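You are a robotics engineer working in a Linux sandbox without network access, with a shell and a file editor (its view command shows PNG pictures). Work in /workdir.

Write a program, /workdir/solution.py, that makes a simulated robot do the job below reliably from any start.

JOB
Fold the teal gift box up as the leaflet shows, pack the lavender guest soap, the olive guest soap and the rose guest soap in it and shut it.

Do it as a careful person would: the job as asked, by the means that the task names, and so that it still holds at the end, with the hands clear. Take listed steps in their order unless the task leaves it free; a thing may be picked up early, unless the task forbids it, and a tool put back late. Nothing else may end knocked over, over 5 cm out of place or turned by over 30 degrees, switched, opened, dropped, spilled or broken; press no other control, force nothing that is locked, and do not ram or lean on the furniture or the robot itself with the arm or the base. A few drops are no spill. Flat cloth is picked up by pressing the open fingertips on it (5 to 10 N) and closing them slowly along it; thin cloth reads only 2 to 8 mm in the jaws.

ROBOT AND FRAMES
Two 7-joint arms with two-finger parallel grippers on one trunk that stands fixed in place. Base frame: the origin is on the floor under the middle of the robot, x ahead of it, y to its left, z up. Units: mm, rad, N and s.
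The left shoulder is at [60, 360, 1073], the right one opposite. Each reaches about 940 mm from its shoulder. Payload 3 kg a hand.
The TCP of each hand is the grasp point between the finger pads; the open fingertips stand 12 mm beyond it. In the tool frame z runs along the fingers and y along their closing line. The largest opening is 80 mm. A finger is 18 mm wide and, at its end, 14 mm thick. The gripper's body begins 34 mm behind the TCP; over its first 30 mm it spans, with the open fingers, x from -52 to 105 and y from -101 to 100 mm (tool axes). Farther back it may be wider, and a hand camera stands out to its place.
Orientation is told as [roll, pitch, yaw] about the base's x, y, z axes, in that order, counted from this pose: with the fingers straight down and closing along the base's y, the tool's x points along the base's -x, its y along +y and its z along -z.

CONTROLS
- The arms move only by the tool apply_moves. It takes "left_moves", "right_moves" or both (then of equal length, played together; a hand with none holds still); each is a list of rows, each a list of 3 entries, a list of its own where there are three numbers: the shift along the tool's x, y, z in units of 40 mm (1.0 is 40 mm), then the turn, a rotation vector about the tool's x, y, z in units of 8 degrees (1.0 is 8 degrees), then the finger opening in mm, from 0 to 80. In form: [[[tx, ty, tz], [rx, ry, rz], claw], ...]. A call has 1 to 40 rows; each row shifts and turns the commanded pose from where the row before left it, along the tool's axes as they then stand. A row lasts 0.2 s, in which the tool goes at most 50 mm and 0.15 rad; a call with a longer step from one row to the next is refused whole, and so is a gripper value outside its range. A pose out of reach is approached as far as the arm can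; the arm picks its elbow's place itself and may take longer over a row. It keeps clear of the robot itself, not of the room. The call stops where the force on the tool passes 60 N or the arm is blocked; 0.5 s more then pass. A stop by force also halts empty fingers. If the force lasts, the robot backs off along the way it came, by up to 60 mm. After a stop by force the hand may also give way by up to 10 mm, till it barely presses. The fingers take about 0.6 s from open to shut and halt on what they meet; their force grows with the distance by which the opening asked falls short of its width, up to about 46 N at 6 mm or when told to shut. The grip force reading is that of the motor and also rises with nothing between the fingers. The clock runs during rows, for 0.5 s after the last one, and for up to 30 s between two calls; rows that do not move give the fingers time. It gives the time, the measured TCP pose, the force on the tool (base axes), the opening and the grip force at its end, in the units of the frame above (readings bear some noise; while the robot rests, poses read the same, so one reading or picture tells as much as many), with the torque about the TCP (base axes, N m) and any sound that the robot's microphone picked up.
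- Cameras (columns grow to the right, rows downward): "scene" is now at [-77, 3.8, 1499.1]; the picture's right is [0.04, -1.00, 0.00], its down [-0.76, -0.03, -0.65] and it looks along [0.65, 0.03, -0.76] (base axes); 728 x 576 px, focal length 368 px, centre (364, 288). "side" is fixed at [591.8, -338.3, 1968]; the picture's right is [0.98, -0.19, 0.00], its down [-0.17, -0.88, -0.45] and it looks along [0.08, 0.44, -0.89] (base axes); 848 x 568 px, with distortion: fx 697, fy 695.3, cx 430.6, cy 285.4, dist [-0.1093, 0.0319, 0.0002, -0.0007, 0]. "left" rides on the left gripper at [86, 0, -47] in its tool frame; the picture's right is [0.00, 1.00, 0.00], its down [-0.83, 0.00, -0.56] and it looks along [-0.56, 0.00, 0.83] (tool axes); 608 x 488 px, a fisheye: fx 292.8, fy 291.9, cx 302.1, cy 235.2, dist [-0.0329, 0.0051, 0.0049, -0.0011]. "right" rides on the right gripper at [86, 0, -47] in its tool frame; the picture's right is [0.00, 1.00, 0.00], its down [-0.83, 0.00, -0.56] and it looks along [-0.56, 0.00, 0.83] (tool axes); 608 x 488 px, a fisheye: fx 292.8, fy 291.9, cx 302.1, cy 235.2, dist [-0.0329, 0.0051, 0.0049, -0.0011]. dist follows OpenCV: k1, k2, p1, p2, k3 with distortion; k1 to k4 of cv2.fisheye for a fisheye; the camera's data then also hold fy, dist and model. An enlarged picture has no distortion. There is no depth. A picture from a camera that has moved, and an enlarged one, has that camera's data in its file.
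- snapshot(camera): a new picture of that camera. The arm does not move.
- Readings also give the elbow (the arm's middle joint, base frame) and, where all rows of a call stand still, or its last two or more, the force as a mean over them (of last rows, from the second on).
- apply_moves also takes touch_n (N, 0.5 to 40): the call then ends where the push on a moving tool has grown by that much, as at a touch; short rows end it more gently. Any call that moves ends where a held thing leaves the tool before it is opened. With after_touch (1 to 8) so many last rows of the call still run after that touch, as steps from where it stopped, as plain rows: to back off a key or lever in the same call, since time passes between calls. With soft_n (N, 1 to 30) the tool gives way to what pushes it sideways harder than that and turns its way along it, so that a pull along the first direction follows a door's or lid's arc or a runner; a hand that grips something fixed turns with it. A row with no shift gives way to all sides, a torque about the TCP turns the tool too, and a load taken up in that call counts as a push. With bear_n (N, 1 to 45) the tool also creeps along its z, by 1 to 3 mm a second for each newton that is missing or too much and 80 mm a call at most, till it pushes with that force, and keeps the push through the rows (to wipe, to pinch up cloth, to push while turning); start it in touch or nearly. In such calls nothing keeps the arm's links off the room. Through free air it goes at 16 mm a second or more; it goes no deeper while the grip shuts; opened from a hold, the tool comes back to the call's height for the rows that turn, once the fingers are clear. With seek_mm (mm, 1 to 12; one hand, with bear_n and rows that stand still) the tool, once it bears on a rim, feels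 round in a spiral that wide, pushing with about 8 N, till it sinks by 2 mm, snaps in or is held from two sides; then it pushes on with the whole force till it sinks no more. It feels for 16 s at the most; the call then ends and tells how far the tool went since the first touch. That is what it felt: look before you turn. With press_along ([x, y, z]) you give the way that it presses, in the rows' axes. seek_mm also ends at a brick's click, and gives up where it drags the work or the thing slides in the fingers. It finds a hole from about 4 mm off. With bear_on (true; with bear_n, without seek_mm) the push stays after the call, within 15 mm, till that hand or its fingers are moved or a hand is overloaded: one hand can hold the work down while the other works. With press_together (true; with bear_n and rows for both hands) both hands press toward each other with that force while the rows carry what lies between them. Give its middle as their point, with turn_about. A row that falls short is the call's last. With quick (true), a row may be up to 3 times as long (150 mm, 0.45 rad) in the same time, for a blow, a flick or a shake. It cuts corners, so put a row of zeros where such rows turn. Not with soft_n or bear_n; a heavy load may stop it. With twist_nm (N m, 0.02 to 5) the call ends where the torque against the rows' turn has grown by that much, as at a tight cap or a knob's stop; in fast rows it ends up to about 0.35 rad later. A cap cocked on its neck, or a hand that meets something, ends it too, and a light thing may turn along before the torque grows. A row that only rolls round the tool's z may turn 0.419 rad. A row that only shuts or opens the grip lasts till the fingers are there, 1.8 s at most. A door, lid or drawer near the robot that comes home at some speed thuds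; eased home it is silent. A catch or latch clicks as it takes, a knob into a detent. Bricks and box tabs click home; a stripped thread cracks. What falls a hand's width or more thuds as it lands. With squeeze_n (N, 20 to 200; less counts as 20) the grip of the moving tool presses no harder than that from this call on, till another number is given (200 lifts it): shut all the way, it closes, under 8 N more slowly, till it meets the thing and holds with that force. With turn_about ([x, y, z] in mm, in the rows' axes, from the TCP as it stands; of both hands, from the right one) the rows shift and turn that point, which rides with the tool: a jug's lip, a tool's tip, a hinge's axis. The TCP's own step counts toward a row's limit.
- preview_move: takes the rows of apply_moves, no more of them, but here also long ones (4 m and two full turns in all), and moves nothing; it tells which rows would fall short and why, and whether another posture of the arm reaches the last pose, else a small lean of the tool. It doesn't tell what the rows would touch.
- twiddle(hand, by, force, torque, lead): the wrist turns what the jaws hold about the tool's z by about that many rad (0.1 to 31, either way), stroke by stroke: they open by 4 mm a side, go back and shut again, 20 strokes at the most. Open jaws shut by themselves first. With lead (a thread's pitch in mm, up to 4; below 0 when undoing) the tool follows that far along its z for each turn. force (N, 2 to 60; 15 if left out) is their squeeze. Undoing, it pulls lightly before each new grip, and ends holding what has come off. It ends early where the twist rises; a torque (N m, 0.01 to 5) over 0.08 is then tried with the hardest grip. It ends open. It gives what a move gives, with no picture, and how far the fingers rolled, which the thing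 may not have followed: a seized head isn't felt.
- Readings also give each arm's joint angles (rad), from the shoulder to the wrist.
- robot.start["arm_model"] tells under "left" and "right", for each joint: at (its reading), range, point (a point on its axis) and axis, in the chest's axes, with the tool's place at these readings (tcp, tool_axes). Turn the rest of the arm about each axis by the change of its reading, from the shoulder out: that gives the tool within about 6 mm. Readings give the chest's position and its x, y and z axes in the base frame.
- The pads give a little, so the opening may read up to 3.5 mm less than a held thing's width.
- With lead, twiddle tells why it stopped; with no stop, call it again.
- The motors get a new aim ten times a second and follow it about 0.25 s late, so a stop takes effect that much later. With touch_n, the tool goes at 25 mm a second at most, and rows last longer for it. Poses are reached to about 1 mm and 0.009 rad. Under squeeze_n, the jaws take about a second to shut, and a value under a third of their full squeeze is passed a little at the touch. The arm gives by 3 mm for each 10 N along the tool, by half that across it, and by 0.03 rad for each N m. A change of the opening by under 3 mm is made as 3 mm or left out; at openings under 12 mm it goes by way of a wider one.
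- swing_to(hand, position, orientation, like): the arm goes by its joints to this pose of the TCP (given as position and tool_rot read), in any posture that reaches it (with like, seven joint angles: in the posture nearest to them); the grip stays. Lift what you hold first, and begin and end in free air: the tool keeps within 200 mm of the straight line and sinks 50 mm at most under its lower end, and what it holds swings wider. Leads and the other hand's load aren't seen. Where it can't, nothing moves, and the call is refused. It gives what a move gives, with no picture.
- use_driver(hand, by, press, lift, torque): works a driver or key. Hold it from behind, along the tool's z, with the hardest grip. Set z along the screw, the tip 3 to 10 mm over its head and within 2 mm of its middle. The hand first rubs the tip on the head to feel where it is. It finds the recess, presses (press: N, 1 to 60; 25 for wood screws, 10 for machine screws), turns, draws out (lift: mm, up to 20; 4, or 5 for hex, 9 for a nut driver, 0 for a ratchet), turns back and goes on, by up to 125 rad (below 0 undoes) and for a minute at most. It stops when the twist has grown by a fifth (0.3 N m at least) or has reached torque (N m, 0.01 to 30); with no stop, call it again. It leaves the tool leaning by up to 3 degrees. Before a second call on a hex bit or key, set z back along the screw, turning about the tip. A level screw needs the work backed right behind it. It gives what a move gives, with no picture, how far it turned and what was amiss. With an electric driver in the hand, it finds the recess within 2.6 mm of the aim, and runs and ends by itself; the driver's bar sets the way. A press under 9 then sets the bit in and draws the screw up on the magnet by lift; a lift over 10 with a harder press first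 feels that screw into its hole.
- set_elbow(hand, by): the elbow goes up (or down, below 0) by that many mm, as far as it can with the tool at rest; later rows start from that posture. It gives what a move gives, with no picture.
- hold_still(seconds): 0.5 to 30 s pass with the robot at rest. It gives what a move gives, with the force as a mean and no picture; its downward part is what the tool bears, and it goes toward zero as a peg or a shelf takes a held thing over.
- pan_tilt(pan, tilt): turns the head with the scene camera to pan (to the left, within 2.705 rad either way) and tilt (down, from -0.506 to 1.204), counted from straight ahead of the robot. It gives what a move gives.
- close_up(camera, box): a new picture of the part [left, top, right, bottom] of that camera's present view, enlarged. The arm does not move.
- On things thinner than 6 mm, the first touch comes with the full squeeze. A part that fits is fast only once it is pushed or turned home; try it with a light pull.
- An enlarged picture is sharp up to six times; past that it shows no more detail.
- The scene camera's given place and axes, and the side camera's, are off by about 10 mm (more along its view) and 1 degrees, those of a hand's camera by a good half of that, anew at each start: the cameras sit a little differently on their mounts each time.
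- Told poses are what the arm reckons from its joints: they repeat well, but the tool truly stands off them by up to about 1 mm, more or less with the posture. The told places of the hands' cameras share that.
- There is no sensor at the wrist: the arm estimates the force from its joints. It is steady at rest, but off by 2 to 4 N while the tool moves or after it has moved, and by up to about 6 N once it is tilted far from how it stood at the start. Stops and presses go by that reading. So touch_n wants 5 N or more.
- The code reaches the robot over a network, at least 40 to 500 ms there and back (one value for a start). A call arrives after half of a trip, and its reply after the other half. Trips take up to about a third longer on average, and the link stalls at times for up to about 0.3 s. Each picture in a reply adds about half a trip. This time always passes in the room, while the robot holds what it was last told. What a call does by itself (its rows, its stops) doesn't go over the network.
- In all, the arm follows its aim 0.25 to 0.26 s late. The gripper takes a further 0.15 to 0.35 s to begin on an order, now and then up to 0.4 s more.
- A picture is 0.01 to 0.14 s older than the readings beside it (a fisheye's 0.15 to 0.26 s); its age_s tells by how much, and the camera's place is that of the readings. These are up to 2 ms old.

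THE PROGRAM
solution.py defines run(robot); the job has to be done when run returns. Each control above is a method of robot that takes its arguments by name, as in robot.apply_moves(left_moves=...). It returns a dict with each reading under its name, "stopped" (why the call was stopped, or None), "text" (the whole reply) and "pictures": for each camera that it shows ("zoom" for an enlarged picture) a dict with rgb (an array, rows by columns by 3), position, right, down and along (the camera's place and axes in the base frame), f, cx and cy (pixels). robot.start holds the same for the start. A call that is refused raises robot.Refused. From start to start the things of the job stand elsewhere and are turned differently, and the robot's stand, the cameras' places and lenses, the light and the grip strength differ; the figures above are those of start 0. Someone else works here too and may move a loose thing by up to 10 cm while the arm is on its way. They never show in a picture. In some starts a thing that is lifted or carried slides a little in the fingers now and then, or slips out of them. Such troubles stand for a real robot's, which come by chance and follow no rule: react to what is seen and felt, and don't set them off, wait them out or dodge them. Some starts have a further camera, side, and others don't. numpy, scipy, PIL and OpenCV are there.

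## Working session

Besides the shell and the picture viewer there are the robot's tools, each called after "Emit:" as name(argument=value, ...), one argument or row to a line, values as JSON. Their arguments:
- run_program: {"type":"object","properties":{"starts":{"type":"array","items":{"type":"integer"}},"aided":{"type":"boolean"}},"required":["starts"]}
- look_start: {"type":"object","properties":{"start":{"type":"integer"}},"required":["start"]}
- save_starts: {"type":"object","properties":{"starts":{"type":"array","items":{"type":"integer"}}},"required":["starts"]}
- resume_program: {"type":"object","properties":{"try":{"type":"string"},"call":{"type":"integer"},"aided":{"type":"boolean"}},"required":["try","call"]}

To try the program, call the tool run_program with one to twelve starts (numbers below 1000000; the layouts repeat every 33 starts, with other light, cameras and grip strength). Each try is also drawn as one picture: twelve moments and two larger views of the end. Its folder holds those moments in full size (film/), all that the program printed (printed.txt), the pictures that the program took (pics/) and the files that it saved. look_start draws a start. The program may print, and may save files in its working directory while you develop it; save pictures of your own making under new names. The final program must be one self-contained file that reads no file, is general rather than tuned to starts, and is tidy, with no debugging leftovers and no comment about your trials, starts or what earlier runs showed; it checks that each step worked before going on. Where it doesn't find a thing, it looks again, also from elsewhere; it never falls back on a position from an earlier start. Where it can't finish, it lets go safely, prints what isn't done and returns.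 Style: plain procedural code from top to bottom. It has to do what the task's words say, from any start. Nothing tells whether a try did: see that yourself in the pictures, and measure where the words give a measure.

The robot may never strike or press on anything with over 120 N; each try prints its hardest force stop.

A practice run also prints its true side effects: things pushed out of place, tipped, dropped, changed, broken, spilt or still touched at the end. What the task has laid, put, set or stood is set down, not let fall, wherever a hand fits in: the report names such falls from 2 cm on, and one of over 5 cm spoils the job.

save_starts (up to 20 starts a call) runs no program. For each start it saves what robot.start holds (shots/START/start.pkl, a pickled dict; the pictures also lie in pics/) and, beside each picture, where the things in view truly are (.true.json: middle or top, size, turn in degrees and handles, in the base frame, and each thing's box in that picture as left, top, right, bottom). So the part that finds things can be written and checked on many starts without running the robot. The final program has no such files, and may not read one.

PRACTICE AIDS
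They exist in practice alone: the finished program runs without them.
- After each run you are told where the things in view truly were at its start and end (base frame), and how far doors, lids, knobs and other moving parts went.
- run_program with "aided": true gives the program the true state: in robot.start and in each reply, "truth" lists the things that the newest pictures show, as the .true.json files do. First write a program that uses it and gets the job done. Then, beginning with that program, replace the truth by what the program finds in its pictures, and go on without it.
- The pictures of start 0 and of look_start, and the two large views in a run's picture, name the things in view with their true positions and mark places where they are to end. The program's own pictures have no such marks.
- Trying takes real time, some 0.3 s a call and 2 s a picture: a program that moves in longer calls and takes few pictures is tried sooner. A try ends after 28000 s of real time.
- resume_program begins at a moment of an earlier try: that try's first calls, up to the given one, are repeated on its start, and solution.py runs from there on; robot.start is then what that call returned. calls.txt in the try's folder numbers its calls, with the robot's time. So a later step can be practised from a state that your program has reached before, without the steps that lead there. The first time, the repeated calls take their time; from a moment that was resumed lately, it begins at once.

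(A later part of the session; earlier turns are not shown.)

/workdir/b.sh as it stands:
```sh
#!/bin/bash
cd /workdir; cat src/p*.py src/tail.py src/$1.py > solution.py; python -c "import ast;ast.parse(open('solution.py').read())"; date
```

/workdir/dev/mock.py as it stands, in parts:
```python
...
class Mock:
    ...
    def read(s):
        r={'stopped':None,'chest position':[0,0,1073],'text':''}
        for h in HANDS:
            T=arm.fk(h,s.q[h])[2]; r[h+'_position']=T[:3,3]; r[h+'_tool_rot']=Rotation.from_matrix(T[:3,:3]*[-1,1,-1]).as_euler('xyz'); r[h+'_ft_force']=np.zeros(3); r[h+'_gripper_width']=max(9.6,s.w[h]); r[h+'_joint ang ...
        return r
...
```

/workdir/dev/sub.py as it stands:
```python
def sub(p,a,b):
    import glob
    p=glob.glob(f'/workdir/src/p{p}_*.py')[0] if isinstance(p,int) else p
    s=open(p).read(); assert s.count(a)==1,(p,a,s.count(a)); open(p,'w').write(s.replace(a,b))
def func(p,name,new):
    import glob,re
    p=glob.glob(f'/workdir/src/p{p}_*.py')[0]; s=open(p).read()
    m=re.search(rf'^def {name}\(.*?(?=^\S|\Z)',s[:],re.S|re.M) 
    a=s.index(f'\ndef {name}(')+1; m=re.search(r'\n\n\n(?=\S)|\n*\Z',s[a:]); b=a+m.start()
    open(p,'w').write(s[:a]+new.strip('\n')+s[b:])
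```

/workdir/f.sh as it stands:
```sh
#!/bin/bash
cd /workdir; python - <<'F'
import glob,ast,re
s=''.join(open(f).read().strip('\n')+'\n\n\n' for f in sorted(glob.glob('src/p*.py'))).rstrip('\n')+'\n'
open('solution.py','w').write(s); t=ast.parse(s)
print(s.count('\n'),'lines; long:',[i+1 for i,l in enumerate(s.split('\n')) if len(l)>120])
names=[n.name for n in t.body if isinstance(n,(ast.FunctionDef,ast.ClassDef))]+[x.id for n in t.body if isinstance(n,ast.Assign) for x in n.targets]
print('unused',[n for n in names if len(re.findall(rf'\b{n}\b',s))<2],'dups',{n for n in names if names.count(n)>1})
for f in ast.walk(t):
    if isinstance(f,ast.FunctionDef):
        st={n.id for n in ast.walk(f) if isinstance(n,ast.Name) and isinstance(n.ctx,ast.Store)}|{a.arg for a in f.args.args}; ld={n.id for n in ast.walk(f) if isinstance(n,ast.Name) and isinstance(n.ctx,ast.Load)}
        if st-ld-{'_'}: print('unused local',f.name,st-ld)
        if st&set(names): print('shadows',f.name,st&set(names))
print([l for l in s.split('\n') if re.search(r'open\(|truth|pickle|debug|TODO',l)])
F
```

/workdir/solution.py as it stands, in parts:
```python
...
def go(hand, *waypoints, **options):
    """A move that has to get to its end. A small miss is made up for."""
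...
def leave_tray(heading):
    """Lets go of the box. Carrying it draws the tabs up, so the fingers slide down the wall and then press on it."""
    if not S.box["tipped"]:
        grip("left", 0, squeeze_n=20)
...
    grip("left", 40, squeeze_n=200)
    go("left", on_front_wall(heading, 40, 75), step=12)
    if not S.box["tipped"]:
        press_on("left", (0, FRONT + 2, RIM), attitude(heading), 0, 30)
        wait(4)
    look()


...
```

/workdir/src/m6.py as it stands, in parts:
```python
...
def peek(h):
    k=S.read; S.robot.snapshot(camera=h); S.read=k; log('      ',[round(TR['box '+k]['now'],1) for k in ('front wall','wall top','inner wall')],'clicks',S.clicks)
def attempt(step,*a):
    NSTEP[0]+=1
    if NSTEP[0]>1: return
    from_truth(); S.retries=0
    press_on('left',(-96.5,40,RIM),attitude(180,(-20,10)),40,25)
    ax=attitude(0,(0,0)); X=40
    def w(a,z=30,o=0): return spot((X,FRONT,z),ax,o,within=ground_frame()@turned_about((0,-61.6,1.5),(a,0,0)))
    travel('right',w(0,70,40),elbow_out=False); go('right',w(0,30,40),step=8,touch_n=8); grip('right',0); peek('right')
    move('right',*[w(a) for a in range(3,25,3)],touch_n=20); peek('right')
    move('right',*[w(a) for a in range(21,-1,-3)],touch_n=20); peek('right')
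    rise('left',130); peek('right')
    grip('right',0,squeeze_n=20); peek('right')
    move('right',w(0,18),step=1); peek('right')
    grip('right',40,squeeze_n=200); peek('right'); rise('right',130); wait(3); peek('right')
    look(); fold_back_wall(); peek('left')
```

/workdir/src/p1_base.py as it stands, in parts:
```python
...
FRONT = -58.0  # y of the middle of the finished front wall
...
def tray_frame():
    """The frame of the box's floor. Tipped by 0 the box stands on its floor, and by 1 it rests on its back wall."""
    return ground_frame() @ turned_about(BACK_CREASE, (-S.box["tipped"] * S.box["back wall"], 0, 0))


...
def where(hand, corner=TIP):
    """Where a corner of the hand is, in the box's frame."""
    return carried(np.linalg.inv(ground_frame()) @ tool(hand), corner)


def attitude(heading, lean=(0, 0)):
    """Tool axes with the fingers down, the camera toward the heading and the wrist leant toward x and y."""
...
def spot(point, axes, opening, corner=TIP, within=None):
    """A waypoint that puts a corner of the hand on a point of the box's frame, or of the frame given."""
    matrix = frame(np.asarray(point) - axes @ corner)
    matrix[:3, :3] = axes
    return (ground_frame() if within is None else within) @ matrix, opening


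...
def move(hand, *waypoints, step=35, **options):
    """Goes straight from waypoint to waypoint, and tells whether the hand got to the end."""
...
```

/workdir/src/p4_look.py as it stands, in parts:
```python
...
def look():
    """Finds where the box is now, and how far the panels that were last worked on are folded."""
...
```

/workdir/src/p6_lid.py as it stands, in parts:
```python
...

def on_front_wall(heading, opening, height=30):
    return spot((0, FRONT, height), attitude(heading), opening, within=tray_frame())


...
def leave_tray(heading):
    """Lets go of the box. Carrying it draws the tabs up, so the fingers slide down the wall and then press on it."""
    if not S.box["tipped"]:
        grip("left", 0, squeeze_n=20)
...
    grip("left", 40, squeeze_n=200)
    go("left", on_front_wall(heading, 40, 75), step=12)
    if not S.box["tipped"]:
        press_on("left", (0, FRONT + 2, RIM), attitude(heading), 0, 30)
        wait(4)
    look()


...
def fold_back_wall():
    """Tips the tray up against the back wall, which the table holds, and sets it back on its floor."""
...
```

```bash
cd /workdir && grep -v "^[0-9]* t[0-9]* [a-z_/]*$" runs/142_start1117/log.txt | cut -c1-160 | sed -n '15,70p' | grep -v "park/"
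```

```text
       [89.7, 90.0, 90.6] clicks 0
276 t569  R [ 38.1 -65.8  31.8] F [-2 10  4] g16.0 WT=56 IW=102 box=(560,144,743,-8,0)
       [88.2, 56.1, 102.5] clicks 0
278 t571  R [ 41.6 -58.3  31.3] F [ 2 -2  1] g9.9 WT=69 IW=106 box=(561,150,743,-5,0)
       [90.5, 68.9, 106.3] clicks 0
280 t572 rise L [-97.   40.1  55.4] F [-1  0 -1] g40.0 WT=70 IW=110 box=(561,153,743,-5,0)
281 t574 rise L [-97.   39.8 108.4] F [ 0 -1 -1] g40.0 SHORT:row 3 (row 3: the arm would meet the other arm; short by 4.0 mm and 0.0 rad)
       [90.0, 69.8, 110.2] clicks 0
283 t575 grip R [ 41.  -57.1  31. ] F [-1  1  1] g9.0
       [90.0, 69.8, 110.2] clicks 0
285 t579  R [ 41.6 -56.8  31. ] F [-2 -1 22] g9.0
       [90.0, 70.1, 110.0] clicks 0
287 t580 grip R [ 41.7 -56.9  31.3] F [ 0  0 -1] g40.1 FW=86 WT=62 IW=75 box=(562,149,743,-5,0)
       [85.6, 62.0, 74.8] clicks 0
289 t582 rise R [ 39.5 -59.1 115.2] F [ 0  1 -2] g40.1 LS=84 RS=84 LFE=82 RFE=82 FW=51 WT=52 IW=61 box=(561,154,743,-5,0)
       [50.8, 51.5, 60.8] clicks 0
## look 0.68/0.68/0.64/0.64/0.69/0.69/0.74/0.74 302 t598 [561. 154.  -5.] err [ 0.  -0.5  0.   0.3] FW=90/51 WT=90/52 IW=90/61
303 t606 fold_back_wall/take_tray/travel L [-142.   161.6  224.5] F [ 0 -1 -1] g40.0
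304 t609 fold_back_wall/take_tray/travel/swing swing left [-0.8  0.7  1.3  2.2 -0.9  0.9  1. ]
305 t610 fold_back_wall/take_tray/travel L [  0.  -57.7  70.3] F [-1  1 -1] g40.0
306 t612 fold_back_wall/take_tray L [  0.3 -58.4  29.7] F [-1 -1  0] g40.0 LS=80 RS=80 LFE=66 RFE=67 FW=24 WT=53 IW=62 box=(565,182,744,-6,2)
307 t613 fold_back_wall/take_tray/grip L [  0.3 -58.4  29.9] F [-1 -1  0] g2.7 LFE=64 FW=21 WT=33 IW=40 box=(566,207,748,-5,4)
## PRINT Not done: finding the flat box, finding the soaps, bringing the box within reach, folding the left side, folding the right side, folding the left ears,
```

```bash
cd /workdir && python - <<'F'
exec(open('dev/sub.py').read())
sub(6,'''move("left", on_front_wall(heading, 0, 18), step=1)''','''move("left", *[on_front_wall(heading, 0, z, lean) for z in (27, 24, 21, 19, 19) for lean in (0, 3, 6, 3, 0)])''')
sub(6,'''def on_front_wall(heading, opening, height=30):
    return spot((0, FRONT, height), attitude(heading), opening, within=tray_frame())''','''def on_front_wall(heading, opening, height=30, lean=0):
    return spot((0, FRONT, height), attitude(heading, (0, lean)), opening, within=tray_frame())''')
sub(6,'''so the fingers slide down the wall and then press on it."""''','''so the fingers rock down the wall and then press on it."""''')
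s=open('src/m6.py').read()
s=s.replace("move('right',w(0,18),step=1)","move('right',*[spot((X,FRONT,z),attitude(0,(0,l)),0) for z in (27,24,21,19,19) for l in (0,3,6,3,0)])")
s=s.replace("    look(); fold_back_wall(); peek('left')\n","    look(); PK.append(1); fold_back_wall(); peek('left')\n")
s+='''
_pl=play; PK=[]
def play(paths,**o):
    r=_pl(paths,**o)
    if PK and 'left' in paths and where('left')[2]<40: peek('left')
    return r
'''
open('src/m6.py','w').write(s)
F
./f.sh; ./b.sh m6
```

```text
1673 lines; long: []
unused ['run'] dups set()
[]
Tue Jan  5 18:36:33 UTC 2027
```

Emit:
resume_program(
  try="123_start1117",
  call=257,
  aided=true,
)

```text
start 1117: the program ran to its end; ended at 661 s after 71 calls; force stops 0; side effects: none; picture: runs/143_start1117/film.png
truly, at the start (base frame, mm): teal gift box middle [691.0, 135.0, 743.0], turned -40.0 degrees; lavender guest soap middle [661.0, -167.0, 762.0], turned 60.0 degrees; teal gift box inside top [692.0, 137.0, 744.0], turned -40.0 degrees; olive guest soap middle [600.0, -128.0, 762.0], turned 57.0 degrees; rose guest soap middle [540.0, -89.0, 762.0], turned 54.0 degrees; hand towel middle [591.0, -427.0, 1174.0], its own corners [[470.0, -423.0, 1046.0], [708.0, -444.0, 1048.0], [707.0, -421.0, 1056.0], [474.0, -412.0, 1057.0]], 6% lying open; teal gift box left front ear middle [542.0, 146.0, 743.0], turned to -0.0 degrees (shut 90.0, open 0.0); teal gift box left side middle [598.0, 213.0, 743.0], turned to 0.0 degrees (shut 90.0, open 0.0); teal gift box front wall middle [635.0, 70.0, 743.0], turned to -0.0 degrees (shut 90.0, open 0.0); teal gift box wall top middle [618.0, 49.0, 743.0], turned to -0.0 degrees (shut 90.0, open 0.0); teal gift box inner wall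 middle [600.0, 28.0, 743.0], turned to -0.0 degrees (shut 90.0, open 0.0); teal gift box left back ear middle [654.0, 278.0, 743.0], turned to 0.0 degrees (shut 90.0, open 0.0); soap drying board middle [600.0, -128.0, 746.0], turned 57.0 degrees; teal gift box back wall middle [746.0, 201.0, 743.0], turned to -0.0 degrees (shut 90.0, open 0.0); teal gift box left lid wing middle [716.0, 335.0, 743.0], turned to 0.0 degrees (shut 90.0, open 0.0); teal gift box right front ear middle [726.0, -9.0, 743.0], turned to -0.0 degrees (shut 90.0, open 0.0)
truly, at the end (base frame, mm): teal gift box middle [563.0, 154.0, 743.0], turned -5.0 degrees; lavender guest soap middle [661.0, -167.0, 762.0], turned 60.0 degrees; teal gift box inside top [563.0, 156.0, 744.0], turned -5.0 degrees; olive guest soap middle [600.0, -128.0, 762.0], turned 57.0 degrees; rose guest soap middle [540.0, -89.0, 762.0], turned 54.0 degrees; hand towel middle [591.0, -427.0, 1174.0], its own corners [[470.0, -423.0, 1046.0], [708.0, -444.0, 1048.0], [707.0, -421.0, 1056.0], [474.0, -412.0, 1057.0]], 6% lying open; teal gift box left lid wing middle [466.0, 307.0, 812.0], turned to 0.3 degrees (shut 90.0, open 0.0); teal gift box lid flap middle [581.0, 353.0, 859.0], turned to 0.0 degrees (shut 90.0, open 0.0); teal gift box lid middle [575.0, 295.0, 810.0], turned to -0.3 degrees (shut 90.0, open 0.0); teal gift box left back ear middle [499.0, 220.0, 767.0], turned to 86.0 degrees (shut 90.0, open 0.0); teal gift box back wall middle [570.0, 234.0, 758.0], turned to 40.3 degrees (shut 90.0, open 0.0); teal gift box left side middle [466.0, 163.0, 767.0], turned to 89.4 degrees (shut 90.0, open 0.0)
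truly, parts that move: teal gift box left front ear turns from 90 (shut) to 0 (open) degrees: -0 at the start, -0 to 90.9 on the way, 89.6 at the end; teal gift box left side turns from 90 (shut) to 0 (open) degrees: 0 at the start, 0 to 89.4 on the way, 89.4 at the end; teal gift box front wall turns from 90 (shut) to 0 (open) degrees: -0 at the start, -0 to 90.5 on the way, 89.4 at the end; teal gift box wall top turns from 90 (shut) to 0 (open) degrees: -0 at the start, -0 to 92.1 on the way, 92.1 at the end; teal gift box inner wall turns from 90 (shut) to 0 (open) degrees: -0 at the start, -0 to 110.5 on the way, 87.1 at the end; teal gift box left back ear turns from 90 (shut) to 0 (open) degrees: 0 at the start, 0 to 90 on the way, 86 at the end; teal gift box back wall turns from 90 (shut) to 0 (open) degrees: -0 at the start, -0.2 to 90.5 on the way, 40.3 at the end; teal gift box left lid wing turns from 90 (shut) to 0 (open) degrees: 0 at the start, 0 to 0.3 on the way, 0.3 at the end
The box is folded, packed and shut.
```

```bash
cd /workdir && grep -v "^[0-9]* t[0-9]* [a-z_/]*$" runs/143_start1117/log.txt | cut -c1-160 | sed -n '21,70p' | grep -v "park/"
```

```text
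281 t573 rise L [-97.3  40.2 107. ] F [ 1 -1 -1] g40.0 SHORT:row 3 (row 3: the arm would meet the other arm; short by 5.0 mm and 0.0 rad)
       [90.0, 69.5, 110.5] clicks 0
283 t574 grip R [ 40.6 -57.8  30.6] F [-1  1  1] g9.2
       [90.0, 69.6, 110.4] clicks 0
285 t580  R [ 41.5 -55.7  28.2] F [ 0  2 13] g9.5 HEARD click, click WT=88 IW=93 box=(562,155,743,-5,0)
       [89.5, 87.8, 92.7] clicks 2
287 t583 grip R [ 41.3 -55.8  28.1] F [ 0  0 -2] g39.6 WT=87 IW=92
       [89.4, 86.7, 92.4] clicks 2
289 t585 rise R [ 39.3 -58.  121.3] F [ 1  0 -3] g39.6
       [89.4, 86.7, 92.4] clicks 2
## look 0.98/0.98 298 t600 [562. 154.  -5.] err [-0.2  0.2  0.  -0.1] 
299 t603 fold_back_wall/take_tray/travel L [-144.6  159.7  224.8] F [ 0  0 -1] g40.0
300 t606 fold_back_wall/take_tray/travel/swing swing left [-0.8  0.7  1.3  2.2 -0.9  0.9  1. ]
301 t607 fold_back_wall/take_tray/travel L [ -0.3 -57.4  69.9] F [-2  0 -1] g40.0
302 t609 fold_back_wall/take_tray L [  0.  -58.4  30.1] F [-2  0  0] g40.0
       [89.4, 86.7, 92.4] clicks 2
304 t610 fold_back_wall/take_tray/grip L [  0.  -58.3  30.2] F [-2  0  0] g9.5 IW=94
       [89.5, 86.7, 93.8] clicks 2
306 t616 fold_back_wall/carry_tray L [  1.5  94.  121.4] F [ 1 -2  5] g9.5 LBE=90 BW=90 box=(568,218,804,-5,91)
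308 t626 fold_back_wall/carry_tray L [  0.6 -58.3  30.7] F [-1 -1  2] g9.5 LBE=86 BW=40 box=(562,155,743,-5,0)
       [89.5, 86.6, 94.0] clicks 2
310 t627 fold_back_wall/leave_tray/grip L [  0.7 -58.3  30.7] F [-1 -2  3] g9.7
       [89.5, 86.6, 93.9] clicks 2
312 t633 fold_back_wall/leave_tray L [  2.3 -58.6  27.8] F [ 1  1 18] g9.7 WT=90 IW=91
       [89.5, 90.0, 90.6] clicks 2
314 t635 fold_back_wall/leave_tray/grip L [  2.2 -58.4  27.7] F [0 0 0] g39.6 WT=89 IW=90
       [89.4, 88.7, 90.4] clicks 2
316 t637 fold_back_wall/leave_tray L [ -2.5 -57.5  65.9] F [-1 -1 -2] g39.6
317 t638 fold_back_wall/leave_tray L [  0.2 -57.5  74.8] F [ 1  0 -1] g39.6
318 t639 ack_wall/leave_tray/press_on/travel/rise L [  0.  -57.7 188.6] F [-1 -1 -1] g39.6
319 t641 old_back_wall/leave_tray/press_on/travel L [  0.3 -56.7  63.1] F [-2 -1  0] g0.0
320 t644 back_wall/leave_tray/press_on/touch_down L [  0.7 -56.3  51.5] F [-2 -1 -1] g0.0 touch
321 t646 fold_back_wall/leave_tray/press_on/bear L [  2.8 -57.2  50.9] F [-6  1 30] g0.0 WT=91 IW=88 box=(566,153,743,-5,0)
322 t650 fold_back_wall/leave_tray/wait WT=92 IW=87
## look 0.98/0.98 327 t660 [562. 154.  -5.] err [-0.6 -0.3  0.  -0. ] BW=40/40
       [89.4, 92.1, 87.1] clicks 2
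## PRINT The box is folded, packed and shut.
```

```bash
cd /workdir && python - <<'F'
exec(open('dev/sub.py').read())
sub(6,'''    go("left", on_front_wall(heading, 40, 75), step=12)''','''    move("left", on_front_wall(heading, 40, 80), step=12)''')
F
./f.sh; cp solution.py final_144.py; cp -r src src_bak_144
```

```text
1673 lines; long: []
unused ['run'] dups set()
[]
```

Emit:
run_program(
  starts=[1124,1125,1126,1127,1128,1129,1130,1131,1132,1133,1134,1135],
)

```text
start 1124: the program ran to its end; ended at 1464 s after 620 calls; force stops 0; side effects: none; picture: runs/144_start1124/film.png
truly, at the start (base frame, mm): teal gift box middle [520.0, 352.0, 737.0], turned 23.0 degrees; lavender guest soap middle [825.0, 20.0, 756.0], turned 83.0 degrees; teal gift box inside top [519.0, 354.0, 738.0], turned 23.0 degrees; olive guest soap middle [755.0, 32.0, 756.0], turned 80.0 degrees; rose guest soap middle [684.0, 44.0, 756.0], turned 77.0 degrees; teal gift box back wall middle [486.0, 431.0, 737.0], turned to -0.0 degrees (shut 90.0, open 0.0); teal gift box left back ear middle [375.0, 383.0, 737.0], turned to 0.0 degrees (shut 90.0, open 0.0); teal gift box left side middle [409.0, 305.0, 737.0], turned to 0.0 degrees (shut 90.0, open 0.0); teal gift box lid middle [454.0, 505.0, 737.0], turned to -0.0 degrees (shut 90.0, open 0.0); teal gift box left lid wing middle [352.0, 464.0, 737.0], turned to 0.0 degrees (shut 90.0, open 0.0); teal gift box front wall middle [553.0, 273.0, 737.0], turned to -0.0 degrees (shut 90.0, open 0.0); teal gift box left front ear middle [443.0, 224.0, 737.0], turned to -0.0 degrees (shut 90.0, open 0.0); teal gift box right back ear middle [597.0, 478.0, 737.0], turned to 0.0 degrees (shut 90.0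, open 0.0); teal gift box wall top middle [564.0, 248.0, 737.0], turned to -0.0 degrees (shut 90.0, open 0.0); teal gift box right side middle [631.0, 399.0, 737.0], turned to 0.0 degrees (shut 90.0, open 0.0); teal gift box lid flap middle [424.0, 575.0, 737.0], turned to 0.0 degrees (shut 90.0, open 0.0)
truly, at the end (base frame, mm): teal gift box middle [512.0, 174.0, 737.0], turned 9.0 degrees; lavender guest soap middle [554.0, 189.0, 749.0], turned -81.0 degrees; teal gift box inside top [512.0, 176.0, 738.0], turned 9.0 degrees; olive guest soap middle [512.0, 182.0, 749.0], turned 99.0 degrees; rose guest soap middle [471.0, 175.0, 749.0], turned -81.0 degrees; hand towel middle [694.0, -288.0, 1168.0], its own corners [[577.0, -320.0, 1040.0], [810.0, -271.0, 1042.0], [803.0, -249.0, 1050.0], [577.0, -309.0, 1051.0]], 6% lying open; teal gift box left back ear middle [434.0, 220.0, 761.0], turned to 89.4 degrees (shut 90.0, open 0.0); teal gift box back wall middle [502.0, 236.0, 761.0], turned to 87.5 degrees (shut 90.0, open 0.0); teal gift box left lid wing middle [421.0, 164.0, 765.0], turned to 91.2 degrees (shut 90.0, open 0.0); teal gift box lid middle [511.0, 181.0, 782.0], turned to 94.8 degrees (shut 90.0, open 0.0); teal gift box right back ear middle [571.0, 243.0, 761.0], turned to 89.4 degrees (shut 90.0, open 0.0); teal gift box left side middle [417.0, 158.0, 761.0], turned to 89.6 degrees (shut 90.0, open 0.0)
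truly, parts that move: teal gift box back wall turns from 90 (shut) to 0 (open) degrees: -0 at the start, -1.3 to 90.5 on the way, 87.5 at the end; teal gift box left back ear turns from 90 (shut) to 0 (open) degrees: 0 at the start, 0 to 148.9 on the way, 89.4 at the end; teal gift box left side turns from 90 (shut) to 0 (open) degrees: 0 at the start, 0 to 133.5 on the way, 89.6 at the end; teal gift box lid turns from 90 (shut) to 0 (open) degrees: -0 at the start, -0.4 to 94.8 on the way, 94.8 at the end; teal gift box left lid wing turns from 90 (shut) to 0 (open) degrees: 0 at the start, 0 to 158.6 on the way, 91.2 at the end; teal gift box front wall turns from 90 (shut) to 0 (open) degrees: -0 at the start, -0 to 93.4 on the way, 89.4 at the end; teal gift box left front ear turns from 90 (shut) to 0 (open) degrees: -0 at the start, -0.1 to 130.5 on the way, 89.6 at the end; teal gift box right back ear turns from 90 (shut) to 0 (open) degrees: 0 at the start, 0 to 150.6 on the way, 89.4 at the end
pack_soap: the fingers did not get the rose soap
The box is folded, packed and shut.

start 1125: the program ran to its end; ended at 1104 s after 519 calls; force stops 0; side effects: none; picture: runs/144_start1125/film.png
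truly, at the start (base frame, mm): teal gift box middle [502.0, -53.0, 750.0], turned -85.0 degrees; lavender guest soap middle [590.0, -342.0, 769.0], turned 93.0 degrees; teal gift box inside top [504.0, -53.0, 751.0], turned -85.0 degrees; olive guest soap middle [518.0, -342.0, 769.0], turned 90.0 degrees; rose guest soap middle [446.0, -341.0, 769.0], turned 87.0 degrees; teal gift box left side middle [492.0, 68.0, 750.0], turned to 0.0 degrees (shut 90.0, open 0.0); teal gift box left front ear middle [405.0, 60.0, 750.0], turned to -0.0 degrees (shut 90.0, open 0.0); teal gift box left back ear middle [577.0, 74.0, 750.0], turned to 0.0 degrees (shut 90.0, open 0.0); hand towel middle [385.0, -671.0, 1181.0], its own corners [[267.0, -643.0, 1053.0], [496.0, -711.0, 1055.0], [500.0, -688.0, 1063.0], [273.0, -633.0, 1064.0]], 6% lying open; teal gift box front wall middle [417.0, -60.0, 750.0], turned to -0.0 degrees (shut 90.0, open 0.0); teal gift box back wall middle [588.0, -46.0, 750.0], turned to -0.0 degrees (shut 90.0, open 0.0); teal gift box wall top middle [389.0, -62.0, 750.0], turned to -0.0 degrees (shut 90.0, open 0.0); teal gift box inner wall middle [363.0, -64.0, 750.0], turned to -0.0 degrees (shut 90.0, open 0.0); teal gift box left lid wing middle [662.0, 70.0, 750.0], turned to 0.0 degrees (shut 90.0, open 0.0); teal gift box lid middle [668.0, -39.0, 750.0], turned to -0.0 degrees (shut 90.0, open 0.0); teal gift box right side middle [512.0, -173.0, 750.0], turned to 0.0 degrees (shut 90.0, open 0.0)
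truly, at the end (base frame, mm): teal gift box middle [578.0, -85.0, 750.0], turned -11.0 degrees; lavender guest soap middle [618.0, -85.0, 762.0], turned 78.0 degrees; teal gift box inside top [579.0, -83.0, 751.0], turned -11.0 degrees; olive guest soap middle [576.0, -76.0, 762.0], turned 78.0 degrees; rose guest soap middle [534.0, -69.0, 762.0], turned 78.0 degrees; hand towel middle [385.0, -671.0, 1181.0], its own corners [[267.0, -643.0, 1053.0], [496.0, -711.0, 1055.0], [500.0, -688.0, 1063.0], [273.0, -633.0, 1064.0]], 6% lying open; teal gift box left front ear middle [501.0, -129.0, 774.0], turned to 89.6 degrees (shut 90.0, open 0.0); soap drying board middle [518.0, -342.0, 753.0], turned 90.0 degrees; teal gift box wall top middle [567.0, -142.0, 798.0], turned to 91.6 degrees (shut 90.0, open 0.0); teal gift box left side middle [484.0, -66.0, 774.0], turned to 89.8 degrees (shut 90.0, open 0.0); teal gift box left lid wing middle [490.0, -62.0, 777.0], turned to 93.6 degrees (shut 90.0, open 0.0); teal gift box front wall middle [566.0, -146.0, 774.0], turned to 89.4 degrees (shut 90.0, open 0.0); teal gift box inner wall middle [568.0, -139.0, 774.0], turned to 87.6 degrees (shut 90.0, open 0.0); teal gift box lid flap middle [568.0, -134.0, 772.0], turned to 84.0 degrees (shut 90.0, open 0.0); teal gift box lid middle [580.0, -78.0, 795.0], turned to 95.6 degrees (shut 90.0, open 0.0)
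truly, parts that move: teal gift box left side turns from 90 (shut) to 0 (open) degrees: 0 at the start, 0 to 134 on the way, 89.8 at the end; teal gift box left front ear turns from 90 (shut) to 0 (open) degrees: -0 at the start, -0 to 130.6 on the way, 89.6 at the end; teal gift box left back ear turns from 90 (shut) to 0 (open) degrees: 0 at the start, 0 to 150.8 on the way, 89.5 at the end; teal gift box front wall turns from 90 (shut) to 0 (open) degrees: -0 at the start, -0 to 90.5 on the way, 89.4 at the end; teal gift box back wall turns from 90 (shut) to 0 (open) degrees: -0 at the start, -0.7 to 90.5 on the way, 87.6 at the end; teal gift box wall top turns from 90 (shut) to 0 (open) degrees: -0 at the start, -0 to 97.5 on the way, 91.6 at the end; teal gift box inner wall turns from 90 (shut) to 0 (open) degrees: -0 at the start, -0 to 110.3 on the way, 87.6 at the end; teal gift box left lid wing turns from 90 (shut) to 0 (open) degrees: 0 at the start, 0 to 162.2 on the way, 93.6 at the end
The box is folded, packed and shut.

start 1126: the program ran to its end; ended at 1189 s after 565 calls; force stops 0; side effects: none; picture: runs/144_start1126/film.png
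truly, at the start (base frame, mm): teal gift box middle [683.0, 279.0, 736.0], turned -175.0 degrees; lavender guest soap middle [886.0, -60.0, 755.0], turned 107.0 degrees; teal gift box inside top [683.0, 277.0, 738.0], turned -175.0 degrees; olive guest soap middle [816.0, -77.0, 755.0], turned 104.0 degrees; rose guest soap middle [746.0, -95.0, 755.0], turned 101.0 degrees; teal gift box right front ear middle [555.0, 355.0, 736.0], turned to -0.0 degrees (shut 90.0, open 0.0); teal gift box inner wall middle [670.0, 418.0, 736.0], turned to -0.0 degrees (shut 90.0, open 0.0); teal gift box wall top middle [673.0, 391.0, 736.0], turned to -0.0 degrees (shut 90.0, open 0.0); teal gift box right side middle [563.0, 268.0, 736.0], turned to 0.0 degrees (shut 90.0, open 0.0); teal gift box front wall middle [675.0, 364.0, 736.0], turned to -0.0 degrees (shut 90.0, open 0.0); teal gift box right back ear middle [571.0, 183.0, 736.0], turned to 0.0 degrees (shut 90.0, open 0.0); teal gift box right lid wing middle [589.0, 100.0, 736.0], turned to 0.0 degrees (shut 90.0, open 0.0); hand towel middle [776.0, -370.0, 1168.0], its own corners [[658.0, -398.0, 1040.0], [893.0, -356.0, 1041.0], [886.0, -334.0, 1050.0], [659.0, -386.0, 1051.0]], 6% lying open; teal gift box lid flap middle [705.0, 37.0, 736.0], turned to 0.0 degrees (shut 90.0, open 0.0); teal gift box left front ear middle [795.0, 377.0, 736.0], turned to -0.0 degrees (shut 90.0, open 0.0); teal gift box back wall middle [691.0, 193.0, 736.0], turned to -0.0 degrees (shut 90.0, open 0.0)
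truly, at the end (base frame, mm): teal gift box middle [611.0, 96.0, 736.0], turned 0.0 degrees; lavender guest soap middle [655.0, 103.0, 748.0], turned -91.0 degrees; teal gift box inside top [611.0, 97.0, 738.0], turned 0.0 degrees; olive guest soap middle [617.0, 103.0, 748.0], turned 89.0 degrees; rose guest soap middle [574.0, 104.0, 748.0], turned 88.0 degrees; hand towel middle [776.0, -370.0, 1168.0], its own corners [[658.0, -398.0, 1040.0], [893.0, -356.0, 1041.0], [886.0, -334.0, 1050.0], [659.0, -386.0, 1051.0]], 6% lying open
truly, parts that move: teal gift box right front ear turns from 90 (shut) to 0 (open) degrees: -0 at the start, -0 to 132.1 on the way, 89.6 at the end; teal gift box inner wall turns from 90 (shut) to 0 (open) degrees: -0 at the start, -1.6 to 110.1 on the way, 85.4 at the end; teal gift box wall top turns from 90 (shut) to 0 (open) degrees: -0 at the start, -1.2 to 98.8 on the way, 93.7 at the end; teal gift box right side turns from 90 (shut) to 0 (open) degrees: 0 at the start, 0 to 132.3 on the way, 89.7 at the end; teal gift box front wall turns from 90 (shut) to 0 (open) degrees: -0 at the start, -0 to 93 on the way, 89.4 at the end; teal gift box right back ear turns from 90 (shut) to 0 (open) degrees: 0 at the start, 0 to 149.1 on the way, 89.5 at the end; teal gift box right lid wing turns from 90 (shut) to 0 (open) degrees: 0 at the start, 0 to 161 on the way, 93.8 at the end; teal gift box lid flap turns from 90 (shut) to 0 (open) degrees: 0 at the start, 0 to 114.6 on the way, 84.5 at the end
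The box is folded, packed and shut.

start 1127: the program ran to its end; ended at 1249 s after 590 calls; force stops 0; side effects: none; picture: runs/144_start1127/film.png
truly, at the start (base frame, mm): teal gift box middle [680.0, -29.0, 742.0], turned 20.0 degrees; lavender guest soap middle [507.0, -253.0, 761.0], turned -102.0 degrees; teal gift box inside top [680.0, -28.0, 743.0], turned 20.0 degrees; olive guest soap middle [576.0, -271.0, 761.0], turned -105.0 degrees; rose guest soap middle [646.0, -290.0, 761.0], turned -108.0 degrees; hand towel middle [551.0, -581.0, 1173.0], its own corners [[432.0, -563.0, 1045.0], [665.0, -613.0, 1047.0], [667.0, -590.0, 1055.0], [437.0, -553.0, 1056.0]], 6% lying open; soap drying board middle [576.0, -271.0, 745.0], turned -105.0 degrees; teal gift box left lid wing middle [520.0, 92.0, 742.0], turned to 0.0 degrees (shut 90.0, open 0.0); teal gift box left back ear middle [538.0, 10.0, 742.0], turned to 0.0 degrees (shut 90.0, open 0.0); teal gift box left side middle [567.0, -70.0, 742.0], turned to 0.0 degrees (shut 90.0, open 0.0); teal gift box lid middle [624.0, 127.0, 742.0], turned to -0.0 degrees (shut 90.0, open 0.0); teal gift box back wall middle [651.0, 51.0, 742.0], turned to -0.0 degrees (shut 90.0, open 0.0); teal gift box lid flap middle [598.0, 198.0, 742.0], turned to 0.0 degrees (shut 90.0, open 0.0); teal gift box left front ear middle [597.0, -153.0, 742.0], turned to -0.0 degrees (shut 90.0, open 0.0); teal gift box right lid wing middle [726.0, 167.0, 742.0], turned to 0.0 degrees (shut 90.0, open 0.0); teal gift box inner wall middle [728.0, -161.0, 742.0], turned to -0.0 degrees (shut 90.0, open 0.0)
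truly, at the end (base frame, mm): teal gift box middle [640.0, -7.0, 742.0], turned -11.0 degrees; lavender guest soap middle [683.0, -8.0, 754.0], turned -101.0 degrees; teal gift box inside top [641.0, -6.0, 743.0], turned -11.0 degrees; olive guest soap middle [641.0, -1.0, 754.0], turned -101.0 degrees; rose guest soap middle [601.0, 8.0, 754.0], turned -102.0 degrees; hand towel middle [551.0, -581.0, 1173.0], its own corners [[432.0, -563.0, 1045.0], [665.0, -613.0, 1047.0], [667.0, -590.0, 1055.0], [437.0, -553.0, 1056.0]], 6% lying open; soap drying board middle [576.0, -271.0, 745.0], turned -105.0 degrees
truly, parts that move: teal gift box left lid wing turns from 90 (shut) to 0 (open) degrees: 0 at the start, 0 to 160.1 on the way, 92.8 at the end; teal gift box left back ear turns from 90 (shut) to 0 (open) degrees: 0 at the start, 0 to 148.6 on the way, 89.5 at the end; teal gift box left side turns from 90 (shut) to 0 (open) degrees: 0 at the start, 0 to 133.7 on the way, 89.7 at the end; teal gift box lid turns from 90 (shut) to 0 (open) degrees: -0 at the start, -0.4 to 95.2 on the way, 95.2 at the end; teal gift box back wall turns from 90 (shut) to 0 (open) degrees: -0 at the start, -0.6 to 90.5 on the way, 87.6 at the end; teal gift box lid flap turns from 90 (shut) to 0 (open) degrees: 0 at the start, 0 to 113.5 on the way, 84.4 at the end; teal gift box left front ear turns from 90 (shut) to 0 (open) degrees: -0 at the start, -0 to 131.9 on the way, 89.6 at the end; teal gift box right lid wing turns from 90 (shut) to 0 (open) degrees: 0 at the start, 0 to 160.9 on the way, 93.1 at the end
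The box is folded, packed and shut.

start 1128: the program ran to its end; ended at 1391 s after 652 calls; force stops 0; side effects: none; picture: runs/144_start1128/film.png
truly, at the start (base frame, mm): teal gift box middle [673.0, 318.0, 746.0], turned -162.0 degrees; lavender guest soap middle [673.0, -58.0, 765.0], turned -85.0 degrees; teal gift box inside top [673.0, 316.0, 747.0], turned -162.0 degrees; olive guest soap middle [745.0, -55.0, 765.0], turned -88.0 degrees; rose guest soap middle [817.0, -52.0, 765.0], turned -91.0 degrees; teal gift box right front ear middle [531.0, 364.0, 746.0], turned to -0.0 degrees (shut 90.0, open 0.0); teal gift box right side middle [558.0, 281.0, 746.0], turned to 0.0 degrees (shut 90.0, open 0.0); teal gift box front wall middle [646.0, 399.0, 746.0], turned to -0.0 degrees (shut 90.0, open 0.0); teal gift box wall top middle [638.0, 425.0, 746.0], turned to -0.0 degrees (shut 90.0, open 0.0); teal gift box inner wall middle [630.0, 451.0, 746.0], turned to -0.0 degrees (shut 90.0, open 0.0); teal gift box right back ear middle [585.0, 200.0, 746.0], turned to 0.0 degrees (shut 90.0, open 0.0); hand towel middle [774.0, -334.0, 1177.0], its own corners [[656.0, -360.0, 1049.0], [891.0, -322.0, 1051.0], [885.0, -300.0, 1059.0], [657.0, -348.0, 1060.0]], 6% lying open; teal gift box back wall middle [699.0, 236.0, 746.0], turned to -0.0 degrees (shut 90.0, open 0.0); soap drying board middle [745.0, -55.0, 749.0], turned -88.0 degrees; teal gift box left front ear middle [761.0, 438.0, 746.0], turned to -0.0 degrees (shut 90.0, open 0.0); teal gift box left side middle [788.0, 355.0, 746.0], turned to 0.0 degrees (shut 90.0, open 0.0)
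truly, at the end (base frame, mm): teal gift box middle [590.0, 131.0, 746.0], turned 10.0 degrees; lavender guest soap middle [630.0, 145.0, 758.0], turned -81.0 degrees; teal gift box inside top [590.0, 132.0, 747.0], turned 10.0 degrees; olive guest soap middle [589.0, 138.0, 758.0], turned -81.0 degrees; rose guest soap middle [547.0, 131.0, 758.0], turned 99.0 degrees; hand towel middle [774.0, -334.0, 1177.0], its own corners [[656.0, -360.0, 1049.0], [891.0, -322.0, 1051.0], [885.0, -300.0, 1059.0], [657.0, -348.0, 1060.0]], 6% lying open
truly, parts that move: teal gift box right front ear turns from 90 (shut) to 0 (open) degrees: -0 at the start, -0.2 to 131.9 on the way, 89.6 at the end; teal gift box right side turns from 90 (shut) to 0 (open) degrees: 0 at the start, -0.1 to 132.4 on the way, 89.8 at the end; teal gift box front wall turns from 90 (shut) to 0 (open) degrees: -0 at the start, -0 to 90.6 on the way, 89.4 at the end; teal gift box wall top turns from 90 (shut) to 0 (open) degrees: -0 at the start, -1 to 98.5 on the way, 93.6 at the end; teal gift box inner wall turns from 90 (shut) to 0 (open) degrees: -0 at the start, -1.6 to 109.4 on the way, 85.6 at the end; teal gift box right back ear turns from 90 (shut) to 0 (open) degrees: 0 at the start, 0 to 149.3 on the way, 89.4 at the end; teal gift box back wall turns from 90 (shut) to 0 (open) degrees: -0 at the start, -0.6 to 90.5 on the way, 87.6 at the end; teal gift box left front ear turns from 90 (shut) to 0 (open) degrees: -0 at the start, -0.5 to 128.7 on the way, 89.6 at the end
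pack_soap: the olive soap slipped out of the fingers
The box is folded, packed and shut.

start 1129: the program ran to its end; ended at 1445 s after 663 calls; force stops 0; side effects: none; picture: runs/144_start1129/film.png
truly, at the start (base frame, mm): teal gift box middle [696.0, 344.0, 750.0], turned 43.0 degrees; lavender guest soap middle [761.0, -45.0, 769.0], turned 19.0 degrees; teal gift box inside top [695.0, 345.0, 751.0], turned 43.0 degrees; olive guest soap middle [741.0, 24.0, 769.0], turned 16.0 degrees; rose guest soap middle [721.0, 94.0, 769.0], turned 13.0 degrees; hand towel middle [709.0, -305.0, 1181.0], its own corners [[589.0, -321.0, 1053.0], [828.0, -304.0, 1055.0], [823.0, -281.0, 1063.0], [591.0, -309.0, 1064.0]], 6% lying open; teal gift box left lid wing middle [501.0, 392.0, 750.0], turned to 0.0 degrees (shut 90.0, open 0.0); teal gift box left back ear middle [550.0, 323.0, 750.0], turned to 0.0 degrees (shut 90.0, open 0.0); soap drying board middle [741.0, 24.0, 753.0], turned 16.0 degrees; teal gift box lid flap middle [530.0, 520.0, 750.0], turned to 0.0 degrees (shut 90.0, open 0.0); teal gift box lid middle [582.0, 465.0, 750.0], turned to -0.0 degrees (shut 90.0, open 0.0); teal gift box left side middle [609.0, 261.0, 750.0], turned to 0.0 degrees (shut 90.0, open 0.0); teal gift box back wall middle [637.0, 406.0, 750.0], turned to -0.0 degrees (shut 90.0, open 0.0); teal gift box left front ear middle [669.0, 198.0, 750.0], turned to -0.0 degrees (shut 90.0, open 0.0)
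truly, at the end (base frame, mm): teal gift box middle [556.0, 181.0, 750.0], turned 5.0 degrees; lavender guest soap middle [597.0, 192.0, 762.0], turned -85.0 degrees; teal gift box inside top [555.0, 183.0, 751.0], turned 5.0 degrees; olive guest soap middle [553.0, 189.0, 762.0], turned 94.0 degrees; rose guest soap middle [512.0, 186.0, 762.0], turned 94.0 degrees; hand towel middle [709.0, -305.0, 1181.0], its own corners [[589.0, -321.0, 1053.0], [828.0, -304.0, 1055.0], [823.0, -281.0, 1063.0], [591.0, -309.0, 1064.0]], 6% lying open; teal gift box left back ear middle [481.0, 234.0, 774.0], turned to 89.4 degrees (shut 90.0, open 0.0); teal gift box back wall middle [550.0, 244.0, 774.0], turned to 87.6 degrees (shut 90.0, open 0.0); teal gift box left lid wing middle [464.0, 179.0, 777.0], turned to 93.3 degrees (shut 90.0, open 0.0); teal gift box left side middle [459.0, 173.0, 774.0], turned to 89.8 degrees (shut 90.0, open 0.0); teal gift box lid middle [555.0, 188.0, 794.0], turned to 95.6 degrees (shut 90.0, open 0.0)
truly, parts that move: teal gift box left lid wing turns from 90 (shut) to 0 (open) degrees: 0 at the start, 0 to 161.1 on the way, 93.3 at the end; teal gift box left back ear turns from 90 (shut) to 0 (open) degrees: 0 at the start, 0 to 149.4 on the way, 89.4 at the end; teal gift box lid flap turns from 90 (shut) to 0 (open) degrees: 0 at the start, 0 to 114.3 on the way, 84 at the end; teal gift box lid turns from 90 (shut) to 0 (open) degrees: -0 at the start, -0.5 to 95.6 on the way, 95.6 at the end; teal gift box left side turns from 90 (shut) to 0 (open) degrees: 0 at the start, 0 to 134.1 on the way, 89.8 at the end; teal gift box back wall turns from 90 (shut) to 0 (open) degrees: -0 at the start, -0.6 to 90.5 on the way, 87.6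 at the end; teal gift box left front ear turns from 90 (shut) to 0 (open) degrees: -0 at the start, -0 to 129.3 on the way, 89.6 at the end; teal gift box right lid wing turns from 90 (shut) to 0 (open) degrees: 0 at the start, 0 to 160.8 on the way, 93.2 at the end
pack_soap: the rose soap slipped out of the fingers
The box is folded, packed and shut.

start 1130: the program ran to its end; ended at 1243 s after 601 calls; force stops 0; side effects: none; picture: runs/144_start1130/film.png
truly, at the start (base frame, mm): teal gift box middle [684.0, 201.0, 751.0], turned -4.0 degrees; lavender guest soap middle [682.0, -241.0, 770.0], turned -3.0 degrees; teal gift box inside top [684.0, 203.0, 752.0], turned -4.0 degrees; olive guest soap middle [689.0, -169.0, 770.0], turned -6.0 degrees; rose guest soap middle [696.0, -97.0, 770.0], turned -9.0 degrees; soap drying board middle [689.0, -169.0, 754.0], turned -6.0 degrees; teal gift box left side middle [563.0, 210.0, 751.0], turned to 0.0 degrees (shut 90.0, open 0.0); teal gift box left front ear middle [557.0, 123.0, 751.0], turned to -0.0 degrees (shut 90.0, open 0.0); teal gift box left back ear middle [570.0, 295.0, 751.0], turned to 0.0 degrees (shut 90.0, open 0.0); hand towel middle [762.0, -480.0, 1182.0], its own corners [[641.0, -494.0, 1054.0], [880.0, -480.0, 1056.0], [875.0, -457.0, 1064.0], [643.0, -483.0, 1065.0]], 6% lying open; teal gift box left lid wing middle [587.0, 378.0, 751.0], turned to 0.0 degrees (shut 90.0, open 0.0); teal gift box front wall middle [677.0, 116.0, 751.0], turned to -0.0 degrees (shut 90.0, open 0.0); teal gift box back wall middle [690.0, 287.0, 751.0], turned to -0.0 degrees (shut 90.0, open 0.0); teal gift box wall top middle [675.0, 89.0, 751.0], turned to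 -0.0 degrees (shut 90.0, open 0.0); teal gift box inner wall middle [673.0, 62.0, 751.0], turned to -0.0 degrees (shut 90.0, open 0.0); teal gift box lid middle [696.0, 367.0, 751.0], turned to -0.0 degrees (shut 90.0, open 0.0)
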